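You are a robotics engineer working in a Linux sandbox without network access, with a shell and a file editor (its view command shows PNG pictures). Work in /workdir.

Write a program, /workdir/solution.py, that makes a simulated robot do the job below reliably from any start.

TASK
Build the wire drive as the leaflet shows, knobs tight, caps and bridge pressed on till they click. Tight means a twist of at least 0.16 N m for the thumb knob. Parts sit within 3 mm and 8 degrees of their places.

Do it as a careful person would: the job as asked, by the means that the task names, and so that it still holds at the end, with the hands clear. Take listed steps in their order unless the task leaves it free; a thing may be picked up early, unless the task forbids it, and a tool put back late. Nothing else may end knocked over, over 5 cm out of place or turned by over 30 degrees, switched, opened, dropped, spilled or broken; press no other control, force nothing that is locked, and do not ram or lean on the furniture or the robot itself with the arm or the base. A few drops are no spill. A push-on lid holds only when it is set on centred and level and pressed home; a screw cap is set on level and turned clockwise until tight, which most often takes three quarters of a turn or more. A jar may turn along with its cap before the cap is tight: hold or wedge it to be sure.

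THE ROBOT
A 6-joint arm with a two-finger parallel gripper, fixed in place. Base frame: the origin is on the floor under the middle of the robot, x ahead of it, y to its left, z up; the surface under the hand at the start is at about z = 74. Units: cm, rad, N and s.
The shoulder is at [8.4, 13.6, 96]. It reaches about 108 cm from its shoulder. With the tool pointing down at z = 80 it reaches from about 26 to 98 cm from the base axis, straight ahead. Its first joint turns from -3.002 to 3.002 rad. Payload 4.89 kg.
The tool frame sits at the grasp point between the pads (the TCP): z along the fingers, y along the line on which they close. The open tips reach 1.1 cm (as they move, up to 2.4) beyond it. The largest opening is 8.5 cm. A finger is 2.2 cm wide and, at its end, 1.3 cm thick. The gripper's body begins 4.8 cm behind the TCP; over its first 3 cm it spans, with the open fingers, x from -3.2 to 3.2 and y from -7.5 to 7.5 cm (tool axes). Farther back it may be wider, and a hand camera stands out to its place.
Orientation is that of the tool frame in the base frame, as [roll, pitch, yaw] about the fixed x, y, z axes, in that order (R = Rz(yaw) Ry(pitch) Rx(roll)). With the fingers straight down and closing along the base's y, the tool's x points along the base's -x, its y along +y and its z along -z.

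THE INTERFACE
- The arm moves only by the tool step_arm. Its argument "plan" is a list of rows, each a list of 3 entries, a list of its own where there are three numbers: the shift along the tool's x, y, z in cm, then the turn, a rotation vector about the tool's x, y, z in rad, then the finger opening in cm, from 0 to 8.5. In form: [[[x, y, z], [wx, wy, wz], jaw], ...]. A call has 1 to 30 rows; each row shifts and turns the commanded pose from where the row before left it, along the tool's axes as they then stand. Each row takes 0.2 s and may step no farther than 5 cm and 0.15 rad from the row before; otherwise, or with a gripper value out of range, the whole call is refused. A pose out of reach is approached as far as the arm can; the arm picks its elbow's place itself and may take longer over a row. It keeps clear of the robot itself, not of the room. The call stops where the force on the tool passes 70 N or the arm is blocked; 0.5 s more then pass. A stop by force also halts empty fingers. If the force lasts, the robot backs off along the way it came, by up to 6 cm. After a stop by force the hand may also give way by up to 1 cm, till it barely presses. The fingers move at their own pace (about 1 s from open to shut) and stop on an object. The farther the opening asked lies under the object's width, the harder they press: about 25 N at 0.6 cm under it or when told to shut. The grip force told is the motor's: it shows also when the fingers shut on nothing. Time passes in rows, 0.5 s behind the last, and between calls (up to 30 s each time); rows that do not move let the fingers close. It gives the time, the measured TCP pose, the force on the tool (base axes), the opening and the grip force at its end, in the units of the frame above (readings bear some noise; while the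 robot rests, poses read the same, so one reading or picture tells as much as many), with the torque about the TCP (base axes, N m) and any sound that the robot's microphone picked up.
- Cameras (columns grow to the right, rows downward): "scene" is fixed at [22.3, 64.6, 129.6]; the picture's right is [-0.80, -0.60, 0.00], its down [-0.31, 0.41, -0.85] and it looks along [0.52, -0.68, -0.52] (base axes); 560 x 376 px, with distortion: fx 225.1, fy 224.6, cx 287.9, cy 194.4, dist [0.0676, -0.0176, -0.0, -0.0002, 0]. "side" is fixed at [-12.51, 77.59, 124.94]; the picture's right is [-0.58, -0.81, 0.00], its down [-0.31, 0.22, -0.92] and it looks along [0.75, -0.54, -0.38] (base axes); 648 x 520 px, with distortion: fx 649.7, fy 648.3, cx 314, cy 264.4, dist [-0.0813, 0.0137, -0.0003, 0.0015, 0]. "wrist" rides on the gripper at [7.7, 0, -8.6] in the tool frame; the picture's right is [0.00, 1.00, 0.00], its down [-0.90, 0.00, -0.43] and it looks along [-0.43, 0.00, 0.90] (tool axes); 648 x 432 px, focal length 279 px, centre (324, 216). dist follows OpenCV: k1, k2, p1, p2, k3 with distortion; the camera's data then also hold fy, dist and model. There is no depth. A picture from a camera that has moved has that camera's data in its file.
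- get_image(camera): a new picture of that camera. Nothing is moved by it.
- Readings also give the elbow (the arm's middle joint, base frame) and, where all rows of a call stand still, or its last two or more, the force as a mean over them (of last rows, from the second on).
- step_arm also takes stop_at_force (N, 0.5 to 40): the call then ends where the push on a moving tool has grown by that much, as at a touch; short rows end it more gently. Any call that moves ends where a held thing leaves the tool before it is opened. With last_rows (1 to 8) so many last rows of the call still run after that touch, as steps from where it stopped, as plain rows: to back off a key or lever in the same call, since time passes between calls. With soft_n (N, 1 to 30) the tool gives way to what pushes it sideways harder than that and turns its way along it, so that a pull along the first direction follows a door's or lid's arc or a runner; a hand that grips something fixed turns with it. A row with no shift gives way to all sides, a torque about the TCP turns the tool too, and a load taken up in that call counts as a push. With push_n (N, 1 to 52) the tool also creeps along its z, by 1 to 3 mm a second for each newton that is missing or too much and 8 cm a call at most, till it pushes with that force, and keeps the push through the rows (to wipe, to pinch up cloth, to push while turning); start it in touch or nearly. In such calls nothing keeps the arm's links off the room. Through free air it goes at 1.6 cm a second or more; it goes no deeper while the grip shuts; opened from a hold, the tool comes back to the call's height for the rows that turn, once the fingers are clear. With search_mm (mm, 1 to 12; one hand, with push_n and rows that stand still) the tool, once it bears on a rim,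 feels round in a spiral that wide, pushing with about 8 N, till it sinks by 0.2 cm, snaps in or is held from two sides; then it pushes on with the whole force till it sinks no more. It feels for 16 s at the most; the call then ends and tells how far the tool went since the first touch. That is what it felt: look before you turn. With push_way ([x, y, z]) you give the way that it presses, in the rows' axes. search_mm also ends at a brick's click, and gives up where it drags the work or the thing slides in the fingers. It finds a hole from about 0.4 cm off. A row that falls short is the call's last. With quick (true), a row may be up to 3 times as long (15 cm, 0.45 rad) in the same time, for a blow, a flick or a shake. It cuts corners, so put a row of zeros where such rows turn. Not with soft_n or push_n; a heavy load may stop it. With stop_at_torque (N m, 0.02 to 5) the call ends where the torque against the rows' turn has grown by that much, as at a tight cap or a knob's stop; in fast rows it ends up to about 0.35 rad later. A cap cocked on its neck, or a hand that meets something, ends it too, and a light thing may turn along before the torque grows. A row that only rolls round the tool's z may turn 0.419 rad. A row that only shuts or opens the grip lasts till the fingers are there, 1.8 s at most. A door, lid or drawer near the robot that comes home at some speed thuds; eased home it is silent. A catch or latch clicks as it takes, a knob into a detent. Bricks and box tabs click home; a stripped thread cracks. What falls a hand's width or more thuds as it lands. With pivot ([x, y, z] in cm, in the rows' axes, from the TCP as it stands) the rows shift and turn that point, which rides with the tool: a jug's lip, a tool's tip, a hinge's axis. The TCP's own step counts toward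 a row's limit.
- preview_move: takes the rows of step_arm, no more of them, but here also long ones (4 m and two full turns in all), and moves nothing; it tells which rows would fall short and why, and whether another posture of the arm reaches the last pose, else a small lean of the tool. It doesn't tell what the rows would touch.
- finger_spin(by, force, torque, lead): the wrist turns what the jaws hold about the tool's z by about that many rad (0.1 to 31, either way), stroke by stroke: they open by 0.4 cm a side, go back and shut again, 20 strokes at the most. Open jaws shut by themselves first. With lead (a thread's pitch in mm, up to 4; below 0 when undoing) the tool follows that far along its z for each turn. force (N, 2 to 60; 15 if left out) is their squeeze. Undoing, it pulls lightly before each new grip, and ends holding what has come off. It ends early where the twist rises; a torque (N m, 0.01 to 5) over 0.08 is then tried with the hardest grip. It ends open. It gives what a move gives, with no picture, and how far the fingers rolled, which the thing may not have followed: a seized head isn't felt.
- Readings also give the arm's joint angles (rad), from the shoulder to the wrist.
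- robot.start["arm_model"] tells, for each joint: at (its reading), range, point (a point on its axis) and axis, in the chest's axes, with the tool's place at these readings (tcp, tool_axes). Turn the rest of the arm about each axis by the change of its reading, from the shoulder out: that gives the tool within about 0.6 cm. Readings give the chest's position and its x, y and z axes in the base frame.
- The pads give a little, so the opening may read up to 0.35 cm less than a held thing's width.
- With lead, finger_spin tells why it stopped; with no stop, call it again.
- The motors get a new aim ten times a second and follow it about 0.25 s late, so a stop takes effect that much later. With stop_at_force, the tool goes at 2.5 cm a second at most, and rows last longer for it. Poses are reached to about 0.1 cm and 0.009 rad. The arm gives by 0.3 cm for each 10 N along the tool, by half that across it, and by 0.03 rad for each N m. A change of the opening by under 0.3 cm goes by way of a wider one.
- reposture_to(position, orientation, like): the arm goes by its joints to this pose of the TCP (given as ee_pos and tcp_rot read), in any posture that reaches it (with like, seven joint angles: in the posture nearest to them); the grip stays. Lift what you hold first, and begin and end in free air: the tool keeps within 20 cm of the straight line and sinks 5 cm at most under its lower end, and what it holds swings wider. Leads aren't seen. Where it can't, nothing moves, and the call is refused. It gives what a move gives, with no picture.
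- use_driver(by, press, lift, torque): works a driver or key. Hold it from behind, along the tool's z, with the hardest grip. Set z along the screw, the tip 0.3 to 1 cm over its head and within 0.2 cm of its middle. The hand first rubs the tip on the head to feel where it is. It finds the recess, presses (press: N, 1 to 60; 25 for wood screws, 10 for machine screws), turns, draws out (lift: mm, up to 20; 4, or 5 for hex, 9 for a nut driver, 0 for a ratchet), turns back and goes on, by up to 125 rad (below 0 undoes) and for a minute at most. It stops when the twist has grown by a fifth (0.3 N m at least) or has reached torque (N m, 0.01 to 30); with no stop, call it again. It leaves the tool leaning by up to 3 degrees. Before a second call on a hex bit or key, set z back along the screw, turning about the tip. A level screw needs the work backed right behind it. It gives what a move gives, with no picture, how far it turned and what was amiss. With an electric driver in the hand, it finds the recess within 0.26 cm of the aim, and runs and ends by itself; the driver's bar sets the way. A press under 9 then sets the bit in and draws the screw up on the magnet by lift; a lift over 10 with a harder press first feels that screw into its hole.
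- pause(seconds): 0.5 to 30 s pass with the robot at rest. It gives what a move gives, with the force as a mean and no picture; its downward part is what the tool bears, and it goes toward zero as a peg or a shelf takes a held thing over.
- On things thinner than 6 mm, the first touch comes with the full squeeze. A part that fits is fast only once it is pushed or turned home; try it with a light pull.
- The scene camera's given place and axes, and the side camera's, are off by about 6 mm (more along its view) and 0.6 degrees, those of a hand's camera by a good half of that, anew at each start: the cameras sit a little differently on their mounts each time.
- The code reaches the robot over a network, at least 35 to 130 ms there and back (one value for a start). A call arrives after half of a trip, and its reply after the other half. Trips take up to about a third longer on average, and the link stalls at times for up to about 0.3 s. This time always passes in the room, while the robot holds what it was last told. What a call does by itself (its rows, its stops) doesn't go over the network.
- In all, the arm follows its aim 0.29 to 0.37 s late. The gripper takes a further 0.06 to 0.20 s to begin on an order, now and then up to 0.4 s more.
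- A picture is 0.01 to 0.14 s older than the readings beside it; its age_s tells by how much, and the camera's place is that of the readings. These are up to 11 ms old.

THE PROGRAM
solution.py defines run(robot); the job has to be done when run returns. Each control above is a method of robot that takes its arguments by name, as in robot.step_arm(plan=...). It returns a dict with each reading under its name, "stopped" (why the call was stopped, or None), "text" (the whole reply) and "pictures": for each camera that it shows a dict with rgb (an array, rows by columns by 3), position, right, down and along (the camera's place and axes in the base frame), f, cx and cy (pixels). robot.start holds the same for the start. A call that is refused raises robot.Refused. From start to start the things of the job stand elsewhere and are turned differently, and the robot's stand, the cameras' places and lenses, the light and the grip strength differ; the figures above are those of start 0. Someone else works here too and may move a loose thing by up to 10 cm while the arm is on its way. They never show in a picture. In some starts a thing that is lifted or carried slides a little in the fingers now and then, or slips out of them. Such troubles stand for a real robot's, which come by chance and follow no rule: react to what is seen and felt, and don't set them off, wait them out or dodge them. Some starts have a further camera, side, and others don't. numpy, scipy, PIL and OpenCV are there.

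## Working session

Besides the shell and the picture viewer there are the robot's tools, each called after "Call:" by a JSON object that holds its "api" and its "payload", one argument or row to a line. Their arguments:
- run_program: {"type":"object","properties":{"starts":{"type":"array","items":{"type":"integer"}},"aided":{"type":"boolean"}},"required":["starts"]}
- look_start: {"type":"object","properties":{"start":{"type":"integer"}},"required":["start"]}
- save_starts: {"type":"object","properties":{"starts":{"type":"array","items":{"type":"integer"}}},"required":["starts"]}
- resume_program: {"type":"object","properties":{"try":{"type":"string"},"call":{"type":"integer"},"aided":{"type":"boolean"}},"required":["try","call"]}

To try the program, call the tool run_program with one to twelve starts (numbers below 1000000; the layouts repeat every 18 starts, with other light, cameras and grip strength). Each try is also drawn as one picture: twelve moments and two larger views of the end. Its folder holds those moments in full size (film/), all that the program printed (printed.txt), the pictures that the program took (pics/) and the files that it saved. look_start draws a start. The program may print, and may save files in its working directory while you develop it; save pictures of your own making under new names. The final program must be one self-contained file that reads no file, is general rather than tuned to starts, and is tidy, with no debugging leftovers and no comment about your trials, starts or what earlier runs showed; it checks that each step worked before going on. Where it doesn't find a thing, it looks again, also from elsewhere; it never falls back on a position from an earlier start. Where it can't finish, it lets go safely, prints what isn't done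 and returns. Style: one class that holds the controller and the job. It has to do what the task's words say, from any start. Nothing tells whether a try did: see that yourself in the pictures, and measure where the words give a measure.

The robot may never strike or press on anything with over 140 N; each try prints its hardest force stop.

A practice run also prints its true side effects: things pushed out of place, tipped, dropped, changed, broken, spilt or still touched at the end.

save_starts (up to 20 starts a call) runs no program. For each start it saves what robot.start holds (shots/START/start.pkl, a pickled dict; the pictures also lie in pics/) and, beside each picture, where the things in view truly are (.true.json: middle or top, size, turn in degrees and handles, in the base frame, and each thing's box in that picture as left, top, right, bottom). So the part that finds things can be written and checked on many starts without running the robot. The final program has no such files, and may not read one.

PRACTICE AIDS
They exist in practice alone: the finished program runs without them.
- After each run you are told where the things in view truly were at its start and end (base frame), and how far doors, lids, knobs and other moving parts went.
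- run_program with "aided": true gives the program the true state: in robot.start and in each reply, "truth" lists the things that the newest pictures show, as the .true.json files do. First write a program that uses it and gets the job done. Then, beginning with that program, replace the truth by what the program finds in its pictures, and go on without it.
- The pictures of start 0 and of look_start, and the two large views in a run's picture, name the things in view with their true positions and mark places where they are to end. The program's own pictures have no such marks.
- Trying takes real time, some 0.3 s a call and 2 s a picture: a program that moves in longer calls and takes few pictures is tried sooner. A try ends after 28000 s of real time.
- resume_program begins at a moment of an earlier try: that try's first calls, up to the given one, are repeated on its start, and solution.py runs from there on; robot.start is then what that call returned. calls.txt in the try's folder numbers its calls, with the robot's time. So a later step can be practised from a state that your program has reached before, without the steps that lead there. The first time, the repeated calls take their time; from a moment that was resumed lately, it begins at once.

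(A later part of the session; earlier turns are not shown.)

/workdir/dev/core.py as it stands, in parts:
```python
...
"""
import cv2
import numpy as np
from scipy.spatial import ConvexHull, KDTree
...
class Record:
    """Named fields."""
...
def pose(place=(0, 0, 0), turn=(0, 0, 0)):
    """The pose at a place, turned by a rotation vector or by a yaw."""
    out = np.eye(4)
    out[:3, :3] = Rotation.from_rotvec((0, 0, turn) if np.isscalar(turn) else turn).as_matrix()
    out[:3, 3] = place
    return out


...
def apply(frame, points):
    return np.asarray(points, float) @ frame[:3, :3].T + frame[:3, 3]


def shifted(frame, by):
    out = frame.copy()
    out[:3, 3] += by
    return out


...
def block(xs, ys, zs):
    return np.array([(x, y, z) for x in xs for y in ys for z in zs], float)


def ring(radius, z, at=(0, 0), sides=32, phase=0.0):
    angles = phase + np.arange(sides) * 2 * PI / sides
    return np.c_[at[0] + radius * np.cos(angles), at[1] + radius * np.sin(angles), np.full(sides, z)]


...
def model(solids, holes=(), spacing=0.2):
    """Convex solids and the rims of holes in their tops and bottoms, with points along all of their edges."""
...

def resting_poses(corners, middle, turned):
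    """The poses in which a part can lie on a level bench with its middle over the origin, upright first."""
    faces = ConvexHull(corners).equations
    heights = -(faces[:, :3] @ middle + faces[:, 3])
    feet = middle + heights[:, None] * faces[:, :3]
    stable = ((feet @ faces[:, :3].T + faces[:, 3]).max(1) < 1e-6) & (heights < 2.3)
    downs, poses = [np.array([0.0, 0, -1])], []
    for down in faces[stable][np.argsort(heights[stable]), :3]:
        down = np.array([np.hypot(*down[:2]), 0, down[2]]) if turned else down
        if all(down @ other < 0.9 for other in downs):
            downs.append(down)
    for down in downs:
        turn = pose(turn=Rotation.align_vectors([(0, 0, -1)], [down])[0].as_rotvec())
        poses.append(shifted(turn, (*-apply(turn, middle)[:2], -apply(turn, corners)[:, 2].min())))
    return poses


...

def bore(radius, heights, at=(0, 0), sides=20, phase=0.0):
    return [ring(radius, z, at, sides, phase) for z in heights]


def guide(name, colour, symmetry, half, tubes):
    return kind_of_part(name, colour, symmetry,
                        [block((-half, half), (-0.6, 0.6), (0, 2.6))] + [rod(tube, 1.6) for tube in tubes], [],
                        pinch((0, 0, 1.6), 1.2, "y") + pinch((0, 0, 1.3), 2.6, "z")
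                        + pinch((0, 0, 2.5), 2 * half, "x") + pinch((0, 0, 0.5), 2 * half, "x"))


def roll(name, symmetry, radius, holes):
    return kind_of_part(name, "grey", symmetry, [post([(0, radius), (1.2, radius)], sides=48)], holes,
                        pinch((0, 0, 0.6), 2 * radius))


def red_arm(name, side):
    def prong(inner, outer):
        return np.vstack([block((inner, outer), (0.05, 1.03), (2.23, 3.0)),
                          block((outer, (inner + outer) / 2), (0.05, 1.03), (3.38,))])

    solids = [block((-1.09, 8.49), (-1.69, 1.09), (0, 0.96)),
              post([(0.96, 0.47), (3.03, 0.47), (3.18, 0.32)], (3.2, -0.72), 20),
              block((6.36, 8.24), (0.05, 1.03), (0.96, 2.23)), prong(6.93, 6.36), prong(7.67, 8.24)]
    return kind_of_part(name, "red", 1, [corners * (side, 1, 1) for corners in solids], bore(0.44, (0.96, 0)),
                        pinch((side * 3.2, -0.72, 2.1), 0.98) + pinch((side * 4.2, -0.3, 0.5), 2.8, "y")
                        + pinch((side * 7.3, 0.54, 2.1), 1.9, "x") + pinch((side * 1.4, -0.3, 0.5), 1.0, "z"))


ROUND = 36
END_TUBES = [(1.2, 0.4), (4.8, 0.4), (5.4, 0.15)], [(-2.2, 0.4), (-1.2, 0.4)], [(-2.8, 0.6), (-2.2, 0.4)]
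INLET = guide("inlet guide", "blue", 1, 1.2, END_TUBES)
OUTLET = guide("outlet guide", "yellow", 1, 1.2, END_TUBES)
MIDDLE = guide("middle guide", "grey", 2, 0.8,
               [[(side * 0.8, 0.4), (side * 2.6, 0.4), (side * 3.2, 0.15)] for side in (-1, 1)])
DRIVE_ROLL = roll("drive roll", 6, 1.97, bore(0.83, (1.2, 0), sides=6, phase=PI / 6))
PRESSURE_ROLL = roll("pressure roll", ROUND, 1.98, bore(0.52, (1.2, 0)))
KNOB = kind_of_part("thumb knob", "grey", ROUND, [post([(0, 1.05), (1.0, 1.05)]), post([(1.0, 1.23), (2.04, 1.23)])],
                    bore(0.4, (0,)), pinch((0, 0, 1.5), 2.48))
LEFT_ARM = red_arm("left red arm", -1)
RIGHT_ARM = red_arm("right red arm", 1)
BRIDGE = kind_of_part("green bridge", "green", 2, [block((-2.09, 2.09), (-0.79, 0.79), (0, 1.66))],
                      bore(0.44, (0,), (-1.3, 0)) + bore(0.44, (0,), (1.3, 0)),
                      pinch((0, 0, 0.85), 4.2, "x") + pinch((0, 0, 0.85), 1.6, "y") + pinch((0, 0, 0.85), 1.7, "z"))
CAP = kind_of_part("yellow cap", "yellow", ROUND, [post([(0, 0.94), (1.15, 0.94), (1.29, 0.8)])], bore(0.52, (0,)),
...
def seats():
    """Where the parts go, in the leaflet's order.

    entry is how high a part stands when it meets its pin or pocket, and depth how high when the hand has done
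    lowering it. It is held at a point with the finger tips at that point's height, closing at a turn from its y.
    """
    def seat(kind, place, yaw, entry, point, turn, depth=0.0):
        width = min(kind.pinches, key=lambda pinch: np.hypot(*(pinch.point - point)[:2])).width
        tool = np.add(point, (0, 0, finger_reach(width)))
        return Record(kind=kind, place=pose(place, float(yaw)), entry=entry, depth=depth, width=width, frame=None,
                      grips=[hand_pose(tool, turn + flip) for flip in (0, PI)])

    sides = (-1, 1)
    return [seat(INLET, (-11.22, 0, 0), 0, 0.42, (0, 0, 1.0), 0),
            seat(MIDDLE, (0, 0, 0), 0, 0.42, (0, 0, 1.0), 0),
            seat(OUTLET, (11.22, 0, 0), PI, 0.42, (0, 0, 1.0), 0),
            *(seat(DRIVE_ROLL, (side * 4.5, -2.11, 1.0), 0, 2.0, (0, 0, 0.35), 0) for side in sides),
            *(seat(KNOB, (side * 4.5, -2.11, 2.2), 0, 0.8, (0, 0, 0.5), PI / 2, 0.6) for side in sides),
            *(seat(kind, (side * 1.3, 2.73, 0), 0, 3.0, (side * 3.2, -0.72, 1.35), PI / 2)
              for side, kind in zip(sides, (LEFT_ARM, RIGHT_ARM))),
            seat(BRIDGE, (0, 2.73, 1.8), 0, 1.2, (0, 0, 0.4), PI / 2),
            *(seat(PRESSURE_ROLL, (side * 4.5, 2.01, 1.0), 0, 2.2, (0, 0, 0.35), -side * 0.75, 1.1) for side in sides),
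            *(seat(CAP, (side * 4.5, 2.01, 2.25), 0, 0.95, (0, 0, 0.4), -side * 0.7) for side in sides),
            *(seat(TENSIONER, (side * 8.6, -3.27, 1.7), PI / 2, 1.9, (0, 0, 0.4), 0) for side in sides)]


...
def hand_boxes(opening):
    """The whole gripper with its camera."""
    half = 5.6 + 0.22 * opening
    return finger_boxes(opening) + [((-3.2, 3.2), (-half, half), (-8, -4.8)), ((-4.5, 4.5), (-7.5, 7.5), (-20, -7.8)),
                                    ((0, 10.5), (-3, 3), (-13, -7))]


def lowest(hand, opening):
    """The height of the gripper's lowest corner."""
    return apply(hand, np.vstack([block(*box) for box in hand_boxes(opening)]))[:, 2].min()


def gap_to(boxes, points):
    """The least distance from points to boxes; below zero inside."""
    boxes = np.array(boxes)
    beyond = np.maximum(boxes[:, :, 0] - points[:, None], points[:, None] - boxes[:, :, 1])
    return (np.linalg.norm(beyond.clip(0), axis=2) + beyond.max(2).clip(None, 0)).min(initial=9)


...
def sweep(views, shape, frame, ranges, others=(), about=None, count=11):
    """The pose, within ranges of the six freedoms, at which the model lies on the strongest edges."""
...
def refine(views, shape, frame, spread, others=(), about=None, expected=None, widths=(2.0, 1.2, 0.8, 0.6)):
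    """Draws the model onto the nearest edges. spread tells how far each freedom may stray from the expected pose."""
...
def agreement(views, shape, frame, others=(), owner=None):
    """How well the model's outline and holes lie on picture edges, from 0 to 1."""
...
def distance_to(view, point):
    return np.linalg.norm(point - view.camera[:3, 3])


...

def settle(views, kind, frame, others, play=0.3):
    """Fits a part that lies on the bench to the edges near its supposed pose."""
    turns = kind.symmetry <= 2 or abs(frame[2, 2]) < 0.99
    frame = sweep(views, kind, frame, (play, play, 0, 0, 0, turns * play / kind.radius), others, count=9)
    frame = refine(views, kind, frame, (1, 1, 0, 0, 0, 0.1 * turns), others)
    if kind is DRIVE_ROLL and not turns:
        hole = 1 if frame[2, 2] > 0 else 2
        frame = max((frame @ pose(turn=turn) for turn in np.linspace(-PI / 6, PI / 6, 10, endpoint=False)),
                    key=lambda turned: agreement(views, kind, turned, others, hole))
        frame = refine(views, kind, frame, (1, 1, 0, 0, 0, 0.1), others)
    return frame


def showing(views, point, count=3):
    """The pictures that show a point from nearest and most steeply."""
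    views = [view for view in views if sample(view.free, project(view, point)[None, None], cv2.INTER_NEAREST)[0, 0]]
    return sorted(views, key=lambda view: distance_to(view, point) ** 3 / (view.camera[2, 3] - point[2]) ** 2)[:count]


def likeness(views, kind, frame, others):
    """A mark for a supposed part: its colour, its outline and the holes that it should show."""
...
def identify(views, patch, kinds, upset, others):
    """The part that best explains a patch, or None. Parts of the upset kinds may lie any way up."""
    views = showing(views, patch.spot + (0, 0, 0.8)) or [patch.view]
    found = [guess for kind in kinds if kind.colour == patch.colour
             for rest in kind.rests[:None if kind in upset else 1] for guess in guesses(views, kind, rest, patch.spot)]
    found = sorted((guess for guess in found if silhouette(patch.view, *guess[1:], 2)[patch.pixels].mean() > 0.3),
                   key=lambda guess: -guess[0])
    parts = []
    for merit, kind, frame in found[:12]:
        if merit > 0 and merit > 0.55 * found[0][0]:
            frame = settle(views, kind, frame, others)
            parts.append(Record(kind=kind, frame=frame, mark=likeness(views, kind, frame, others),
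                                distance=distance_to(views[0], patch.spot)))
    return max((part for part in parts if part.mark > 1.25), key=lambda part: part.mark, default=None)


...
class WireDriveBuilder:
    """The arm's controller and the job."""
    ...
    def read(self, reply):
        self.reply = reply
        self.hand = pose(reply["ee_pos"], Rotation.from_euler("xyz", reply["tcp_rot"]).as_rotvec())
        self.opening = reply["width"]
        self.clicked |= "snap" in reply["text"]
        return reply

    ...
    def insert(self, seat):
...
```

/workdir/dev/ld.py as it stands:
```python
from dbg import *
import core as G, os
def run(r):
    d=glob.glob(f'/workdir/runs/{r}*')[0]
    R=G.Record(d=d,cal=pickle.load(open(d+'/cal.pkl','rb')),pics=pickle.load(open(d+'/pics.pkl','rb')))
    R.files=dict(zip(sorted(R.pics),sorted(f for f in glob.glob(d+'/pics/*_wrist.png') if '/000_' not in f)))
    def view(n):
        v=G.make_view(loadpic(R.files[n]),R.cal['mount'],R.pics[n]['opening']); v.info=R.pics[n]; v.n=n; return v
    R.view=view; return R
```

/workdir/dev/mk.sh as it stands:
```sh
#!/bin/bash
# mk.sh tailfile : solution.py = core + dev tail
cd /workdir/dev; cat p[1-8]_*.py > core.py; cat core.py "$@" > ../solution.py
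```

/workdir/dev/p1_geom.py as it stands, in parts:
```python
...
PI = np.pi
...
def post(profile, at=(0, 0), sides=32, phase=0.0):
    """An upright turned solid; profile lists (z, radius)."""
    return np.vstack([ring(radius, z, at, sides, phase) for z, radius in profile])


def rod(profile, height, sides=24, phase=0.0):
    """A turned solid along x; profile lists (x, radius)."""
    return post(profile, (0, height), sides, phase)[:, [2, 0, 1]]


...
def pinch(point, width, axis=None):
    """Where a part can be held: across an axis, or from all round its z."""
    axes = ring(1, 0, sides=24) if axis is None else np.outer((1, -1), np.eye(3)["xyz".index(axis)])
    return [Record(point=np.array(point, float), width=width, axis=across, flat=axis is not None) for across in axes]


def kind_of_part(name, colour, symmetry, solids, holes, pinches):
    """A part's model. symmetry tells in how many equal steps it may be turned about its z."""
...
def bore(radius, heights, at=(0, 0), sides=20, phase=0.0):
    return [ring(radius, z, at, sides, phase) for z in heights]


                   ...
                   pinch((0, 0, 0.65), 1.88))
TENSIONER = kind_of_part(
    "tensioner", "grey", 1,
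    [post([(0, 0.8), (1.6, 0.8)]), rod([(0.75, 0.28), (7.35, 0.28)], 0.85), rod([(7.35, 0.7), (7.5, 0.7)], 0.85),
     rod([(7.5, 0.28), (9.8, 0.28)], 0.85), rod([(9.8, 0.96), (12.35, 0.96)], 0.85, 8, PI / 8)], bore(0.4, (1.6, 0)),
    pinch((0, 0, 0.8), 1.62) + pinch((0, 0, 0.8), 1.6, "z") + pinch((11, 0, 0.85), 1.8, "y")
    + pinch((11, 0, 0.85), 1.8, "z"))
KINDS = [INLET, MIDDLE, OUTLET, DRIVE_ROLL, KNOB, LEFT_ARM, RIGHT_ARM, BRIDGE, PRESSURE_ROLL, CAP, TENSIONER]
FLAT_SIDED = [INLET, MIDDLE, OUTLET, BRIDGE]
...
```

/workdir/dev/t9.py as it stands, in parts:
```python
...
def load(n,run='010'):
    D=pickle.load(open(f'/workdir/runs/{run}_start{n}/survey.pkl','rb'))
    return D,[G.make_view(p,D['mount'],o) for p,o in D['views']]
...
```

View /workdir/a.png

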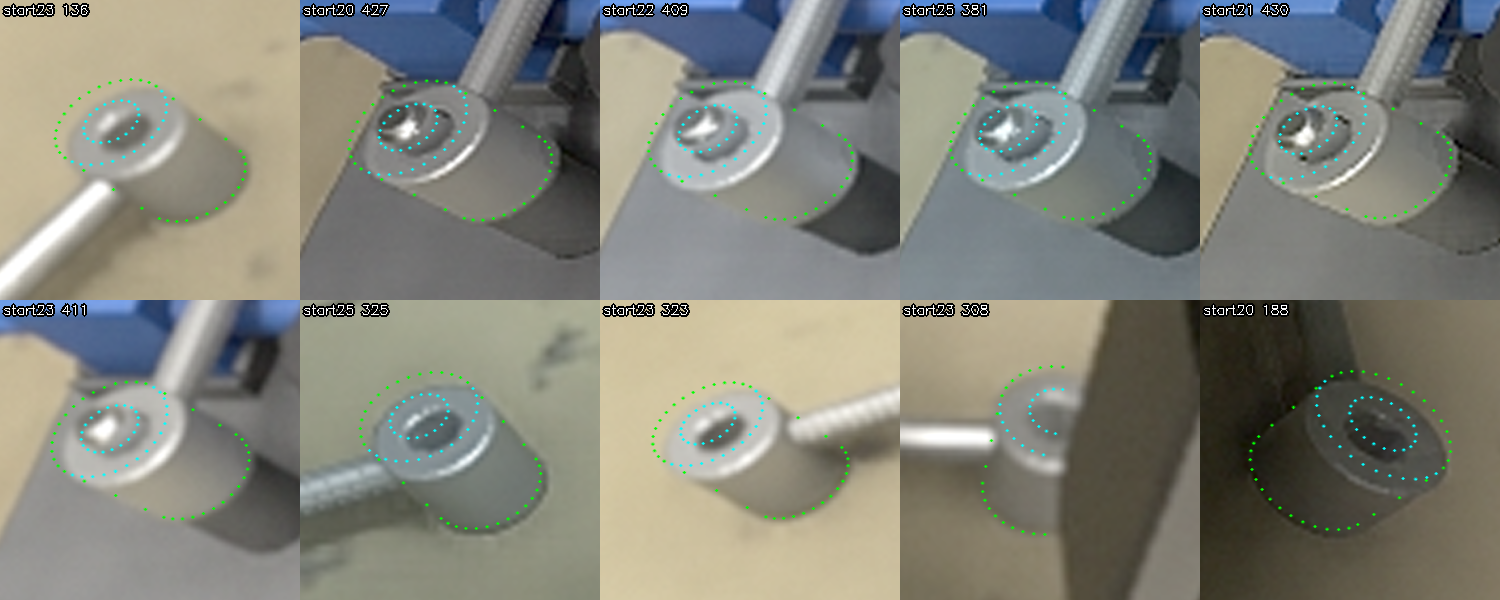

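```bash
cd /workdir/dev; python - <<'E'
s=open('p1_geom.py').read()
old=s[s.index('TENSIONER = kind_of_part('):s.index('KINDS = [')]
new='''TENSIONER = kind_of_part(
    "tensioner", "grey", 1,
    [post([(0, 0.82), (1.39, 0.82)]), rod([(0.75, 0.26), (7.35, 0.26)], 0.89), rod([(7.35, 0.7), (7.5, 0.7)], 0.89),
     rod([(7.5, 0.28), (9.8, 0.28)], 0.89), rod([(9.8, 0.96), (12.38, 0.96)], 0.89, 8, PI / 8)], bore(0.4, (1.39, 0)),
    pinch((0, 0, 0.8), 1.66) + pinch((0, 0, 0.8), 1.4, "z") + pinch((11, 0, 0.89), 1.8, "y")
    + pinch((11, 0, 0.89), 1.8, "z"))
'''
open('p1_geom.py','w').write(s.replace(old,new))
E
bash mk.sh tail_log.py; OMP_NUM_THREADS=1 python v5.py | cut -c1-75,130-
```

```text
45
0 2575 lo [-0.82 -0.82  0.  ] hi [0.82 0.82 1.39] -> lo [-0.82 -0.79 -0.07]
1 3049 lo [ 0.75 -0.26  0.63] hi [7.35 0.26 1.15] -> lo [ 0.77 -0.22  0.73]
2 1107 lo [ 7.35 -0.7   0.19] hi [7.5  0.7  1.59] -> lo [ 7.35 -0.7   0.16]
3 846 lo [ 7.5  -0.28  0.61] hi [9.8  0.28 1.17] -> lo [ 7.45 -0.27  0.62] 
4 1739 lo [ 9.8  -0.89  0.  ] hi [12.38  0.89  1.78] -> lo [ 9.82 -0.89  0.
5 848 lo [-0.4  -0.4   1.39] hi [0.4  0.4  1.39] -> lo [-0.38 -0.37  1.36] 
6 0 lo [-0.4 -0.4  0. ] hi [0.4 0.4 0. ] -> lo [-0.4 -0.4  0. ] hi [0.4 0.4
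012_start20 375 now-0.52/0.58/0.50 -0.04/0.82/0.95  0.54/0.67/0.54 nospring -0.04  0.59]
012_start20 394 now-0.44/0.62/0.31 -0.03/0.83/0.89  0.43/0.63/0.36 nospring -0.04 -0.09]
012_start20 407 now-0.53/0.59/0.43 -0.05/0.85/0.90  0.50/0.68/0.58 nospring -0.06  0.33]
012_start21 387 now-0.47/0.64/0.49  0.03/0.83/0.86  0.49/0.71/0.52 nospring0.03 0.03]
012_start21 412 now-0.52/0.61/0.49  0.01/0.81/0.84  0.51/0.72/0.62 nospring0.01 1.13]
013_start22 374 now-0.47/0.62/0.41  0.01/0.79/0.90  0.48/0.68/0.47 nospring0.   0.01]
013_start22 396 now-0.51/0.55/0.51 -0.05/0.77/0.87  0.49/0.62/0.57 nospring -0.05 -0.05]
013_start23 374 now-0.51/0.51/0.40 -0.05/0.70/0.92  0.51/0.58/0.55 nospring -0.05 -0.05]
013_start23 395 now-0.51/0.51/0.38 -0.02/0.68/0.79  0.48/0.58/0.47 nospring -0.01  0.09]
013_start25 344 now-0.54/0.61/0.44 -0.09/0.78/0.93  0.51/0.69/0.61 nospring -0.09 -0.09]
013_start25 366 now-0.53/0.58/0.41 -0.05/0.81/0.89  0.54/0.69/0.59 nospring -0.05 -0.05]
013_start29 355 now-0.50/0.64/0.41 -0.03/0.85/0.82  0.53/0.73/0.60 nospring -0.03 -0.01]
```

```bash
cd /workdir/dev; python - <<'E'
s=open('p1_geom.py').read()
s=s.replace('''    out[:3, :3] = Rotation.from_rotvec((0, 0, turn) if np.isscalar(turn) else turn).as_matrix()
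''','''    out[:3, :3] = cv2.Rodrigues(np.array((0, 0, turn) if np.isscalar(turn) else turn, float))[0]
''')
s=s.replace("import cv2\n","from functools import lru_cache\nfrom itertools import islice, product\n\nimport cv2\n",1)
old=s[s.index('def resting_poses('):s.index('def bore(')]
new='''def lying(kind, turn):
    """A part turned in some way, with its middle over the origin and its lowest corner at height zero."""
    return shifted(turn, (*-apply(turn, kind.middle)[:2], -apply(turn, kind.corners)[:, 2].min()))


def resting_poses(kind):
    """The poses in which a part can lie on a level bench, upright first."""
    faces = ConvexHull(kind.corners).equations
    heights = -(faces[:, :3] @ kind.middle + faces[:, 3])
    feet = kind.middle + heights[:, None] * faces[:, :3]
    stable = ((feet @ faces[:, :3].T + faces[:, 3]).max(1) < 1e-6) & (heights < 2.3)
    downs = [np.array([0.0, 0, -1])]
    for down in faces[stable][np.argsort(heights[stable]), :3]:
        down = np.array([np.hypot(*down[:2]), 0, down[2]]) if kind.symmetry > 2 else down
        if all(down @ other < 0.9 for other in downs):
            downs.append(down)
    return [lying(kind, pose(turn=Rotation.align_vectors([(0, 0, -1)], [down])[0].as_rotvec())) for down in downs]


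def pinch(width, axes, *points):
    """Where a part can be held: across one axis, or from all round in the plane of two."""
    basis = np.eye(3)[["xyz".index(axis) for axis in axes]]
    ways = ring(1, 0, sides=24 if len(axes) == 2 else 2)[:, :len(axes)] @ basis
    return [Record(point=np.array(point, float), width=width, axis=way, flat=len(axes) == 1)
            for point in points for way in ways]


def kind_of_part(name, colour, symmetry, solids, holes, pinches):
    """A part's model. symmetry tells in how many equal steps it may be turned about its z."""
    kind = model(solids, holes)
    kind.name, kind.colour, kind.symmetry, kind.pinches = name, colour, symmetry, pinches
    kind.middle = np.average([corners.mean(0) for corners in solids], 0,
                             [ConvexHull(corners).volume for corners in solids])
    kind.radius = np.linalg.norm(kind.corners - kind.middle, axis=1).max()
    kind.rests = resting_poses(kind)
    return kind


'''
s=s.replace(old,new)
old=s[s.index('def guide('):s.index('KINDS = [')]
new='''def guide(name, colour, symmetry, half, tubes):
    return kind_of_part(name, colour, symmetry,
                        [block((-half, half), (-0.6, 0.6), (0, 2.6))] + [rod(tube, 1.6) for tube in tubes], [],
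                        pinch(1.2, "y", (0, 0, 1.7), (0, 0, 0.9)) + pinch(2.6, "z", (0, 0, 1.3))
                        + pinch(2 * half, "x", *block((0,), (-0.25, 0.25), (0.4, 2.25)))
                        + pinch(0.8, "yz", (half + 1.4, 0, 1.6)))


def roll(name, symmetry, radius, holes):
    kind = kind_of_part(name, "grey", symmetry, [post([(0, radius), (1.2, radius)], sides=48)], holes,
                        pinch(2 * radius, "xy", (0, 0, 0.6)) + pinch(1.2, "z", (-1.3, 0, 0.6)))
    kind.rests = [rest for rest in kind.rests if rest[2, 2] > -0.5]
    return kind


def red_arm(name, side):
    def prong(inner, outer):
        return np.vstack([block((inner, outer), (0.05, 1.03), (2.23, 3.0)),
                          block((outer, (inner + outer) / 2), (0.05, 1.03), (3.38,))])

    solids = [block((-1.09, 8.49), (-1.69, 1.09), (0, 0.96)),
              post([(0.96, 0.47), (3.03, 0.47), (3.18, 0.32)], (3.2, -0.72), 20),
              block((6.36, 8.24), (0.05, 1.03), (0.96, 2.23)), prong(6.93, 6.36), prong(7.67, 8.24)]
    return kind_of_part(name, "red", 1, [corners * (side, 1, 1) for corners in solids], bore(0.44, (0.96, 0)),
                        pinch(0.98, "xy", (side * 3.2, -0.72, 2.2)) + pinch(1.9, "x", (side * 7.3, 0.54, 2.2))
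                        + pinch(2.8, "y", (side * 4.8, -0.3, 0.5), (side * 1.2, -0.3, 0.5))
                        + pinch(1.0, "z", *block((side * 1.4, side * 5.0), (-1.2, 0.6), (0.48,))))


ROUND = 36
END_TUBES = [(1.2, 0.4), (4.8, 0.4), (5.4, 0.15)], [(-2.2, 0.4), (-1.2, 0.4)], [(-2.8, 0.6), (-2.2, 0.4)]
INLET = guide("inlet guide", "blue", 1, 1.2, END_TUBES)
OUTLET = guide("outlet guide", "yellow", 1, 1.2, END_TUBES)
MIDDLE = guide("middle guide", "grey", 2, 0.8,
               [[(side * 0.8, 0.4), (side * 2.6, 0.4), (side * 3.2, 0.15)] for side in (-1, 1)])
DRIVE_ROLL = roll("drive roll", 6, 1.97, bore(0.83, (1.2, 0), sides=6, phase=PI / 6))
PRESSURE_ROLL = roll("pressure roll", ROUND, 1.98, bore(0.52, (1.2, 0)))
KNOB = kind_of_part("thumb knob", "grey", ROUND, [post([(0, 1.05), (1.0, 1.05)]), post([(1.0, 1.23), (2.04, 1.23)])],
                    bore(0.4, (0,)), pinch(2.48, "xy", (0, 0, 1.5)) + pinch(2.04, "z", (0, 0, 1.02)))
LEFT_ARM = red_arm("left red arm", -1)
RIGHT_ARM = red_arm("right red arm", 1)
BRIDGE = kind_of_part("green bridge", "green", 2, [block((-2.09, 2.09), (-0.79, 0.79), (0, 1.66))],
                      bore(0.44, (0,), (-1.3, 0)) + bore(0.44, (0,), (1.3, 0)),
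                      pinch(4.2, "x", (0, 0, 0.83)) + pinch(1.6, "y", *block((-1.6, 0, 1.6), (0,), (0.83,)))
                      + pinch(1.7, "z", *block((-1.6, 0, 1.6), (0,), (0.83,))))
CAP = kind_of_part("yellow cap", "yellow", ROUND, [post([(0, 0.94), (1.15, 0.94), (1.29, 0.8)])], bore(0.52, (0,)),
                   pinch(1.88, "xy", (0, 0, 0.65)) + pinch(1.3, "z", (0, 0, 0.65)))
TENSIONER = kind_of_part(
    "tensioner", "grey", 1,
    [post([(0, 0.82), (1.39, 0.82)]), rod([(0.75, 0.26), (7.35, 0.26)], 0.89), rod([(7.35, 0.7), (7.5, 0.7)], 0.89),
     rod([(7.5, 0.28), (9.8, 0.28)], 0.89), rod([(9.8, 0.96), (12.38, 0.96)], 0.89, 8, PI / 8)], bore(0.4, (1.39, 0)),
    pinch(1.66, "xy", (0, 0, 0.7)) + pinch(0.55, "yz", (5.5, 0, 0.89)) + pinch(1.8, "y", (11, 0, 0.89))
    + pinch(1.8, "z", (11, 0, 0.89)))
'''
s=s.replace(old,new)
s=s.replace('''        width = min(kind.pinches, key=lambda pinch: np.hypot(*(pinch.point - point)[:2])).width
''','''        width = kind.pinches[0].width
''')
s=s.replace('''    lowering it. It is held at a point with the finger tips at that point's height, closing at a turn from its y.
''','''    lowering it. It is held by its first pinch with the finger tips at a point, closing at a turn from its y.
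''')
s=s.replace("seat(INLET, (-11.22, 0, 0)","seat(INLET, (-11.22, -0.06, 0)").replace("seat(MIDDLE, (0, 0, 0)","seat(MIDDLE, (0, -0.06, 0)").replace("seat(OUTLET, (11.22, 0, 0)","seat(OUTLET, (11.22, -0.06, 0)")
old=s[s.index('def lowest('):s.index('def gap_to(')]
new='''@lru_cache(64)
def hand_corners(opening):
    return np.vstack([block(*box) for box in hand_boxes(opening)])


def lowest(hand, opening):
    """The height of the gripper's lowest corner."""
    return (hand_corners(opening) @ hand[2, :3]).min() + hand[2, 3]


'''
s=s.replace(old,new)
open('p1_geom.py','w').write(s)

s=open('p2_find.py').read()
old=s[s.index('def settle('):s.index('def showing(')]
new='''def settle(views, kind, frame, others, play=0.3):
    """Fits a part that lies on the bench to the edges near its supposed pose."""
    turns = kind.symmetry <= 2 or abs(frame[2, 2]) < 0.99
    spread = (1, 1, 0, 0, 0, 0.1 * turns)
    frame = sweep(views, kind, frame, (play, play, 0, 0, 0, turns * play / kind.radius), others, count=9)
    frame = refine(views, kind, frame, spread, others)
    if kind is TENSIONER:
        frame = max((refine(views, kind, frame @ pose((x, 0, 0)), spread, others) for x in (-1, -0.5, 0, 0.5, 1)),
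                    key=lambda fit: agreement(views, kind, fit, others))
    if kind is DRIVE_ROLL and not turns:
        frame = max((frame @ pose(turn=turn) for turn in np.linspace(-PI / 6, PI / 6, 10, endpoint=False)),
                    key=lambda fit: agreement(views, kind, fit, others, len(kind.solids)))
        frame = refine(views, kind, frame, (1, 1, 0, 0, 0, 0.1), others)
    return frame


'''
s=s.replace(old,new)
s=s.replace('''            parts.append(Record(kind=kind, frame=frame, mark=likeness(views, kind, frame, others),
                                distance=distance_to(views[0], patch.spot)))''','''            parts.append(Record(kind=kind, frame=frame, mark=likeness(views, kind, frame, others),
                                distance=distance_to(views[0], patch.spot), examined=False))''')
open('p2_find.py','w').write(s)
E
bash mk.sh tail_log.py; python - <<'E'
import sys; sys.path.insert(0,'/workdir/dev')
import core as G, numpy as np, pickle
for k in G.KINDS: print(k.name,len(k.pinches),[ r[2,:3].round(2).tolist() for r in k.rests])
st=pickle.load(open('/workdir/shots/0/start.pkl','rb'))
class Rb: start=st
b=G.WireDriveBuilder(Rb); print(vars(b.arm)); print(st['arm_model']['range']); print(list(st))
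E
ls /workdir/*.png /workdir/dev/*.png 2>/dev/null; grep -n -i 'mean' /workdir/runs/013_start29*/calls.txt | head -3
```

```text
inlet guide 38 [[0.0, 0.0, 1.0], [0.0, -1.0, 0.0], [0.0, 1.0, 0.0], [-0.0, 0.0, -1.0]]
middle guide 38 [[0.0, 0.0, 1.0], [0.0, -1.0, 0.0], [0.0, 1.0, 0.0], [-0.0, 0.0, -1.0], [0.52, 0.0, 0.86], [-0.52, 0.0, 0.86]]
outlet guide 38 [[0.0, 0.0, 1.0], [0.0, -1.0, 0.0], [0.0, 1.0, 0.0], [-0.0, 0.0, -1.0]]
drive roll 26 [[0.0, 0.0, 1.0], [-1.0, 0.0, 0.0]]
thumb knob 26 [[0.0, 0.0, 1.0], [-0.0, 0.0, -1.0], [-0.98, 0.0, 0.18]]
left red arm 38 [[0.0, 0.0, 1.0], [0.0, -1.0, 0.0], [0.0, 1.0, 0.0], [-0.27, -0.49, -0.83]]
right red arm 38 [[0.0, 0.0, 1.0], [0.0, -1.0, 0.0], [0.0, 1.0, 0.0], [0.27, -0.49, -0.83]]
green bridge 14 [[0.0, 0.0, 1.0], [0.0, 1.0, 0.0], [0.0, -1.0, 0.0], [-0.0, 0.0, -1.0], [1.0, 0.0, 0.0], [-1.0, 0.0, 0.0]]
pressure roll 26 [[0.0, 0.0, 1.0], [-1.0, 0.0, 0.0]]
yellow cap 26 [[0.0, 0.0, 1.0], [-0.0, 0.0, -1.0], [-1.0, 0.0, 0.0]]
tensioner 52 [[0.0, 0.0, 1.0], [0.04, 0.0, -1.0], [0.01, -1.0, 0.0], [0.01, 1.0, -0.0], [-0.0, 0.71, -0.71], [-0.0, -0.71, -0.71], [-0.03, 0.71, 0.71], [-0.03, -0.71, 0.71]]
{'base': array([6.010e+00, 1.000e-02, 9.598e+01]), 'offset': np.float64(13.402022368375679), 'plane': np.float64(0.6994540000000007), 'upper': np.float64(42.495495607676176), 'fore': np.float64(39.20355722380419), 'wrist': np.float64(9.996398805450832), 'hand': np.float64(24.21219323246323)}
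[[-2.96706, 2.96706], [-1.65806, 1.95477], [0.0, 0.0], [0.03491, 2.86234], [-1.15192, 4.76475], [-2.96706, 2.96706], [-3.05433, 3.05433]]
['stopped', 'text', 'time', 'ee_pos', 'tcp_rot', 'ft_force', 'wrist_torque', 'width', 'grip_force', 'joint angles', 'elbow', 'chest position', 'chest axes', 'pictures', 'arm_model']
/workdir/a.png
/workdir/b.png
/workdir/m0.png
/workdir/m1.png
```

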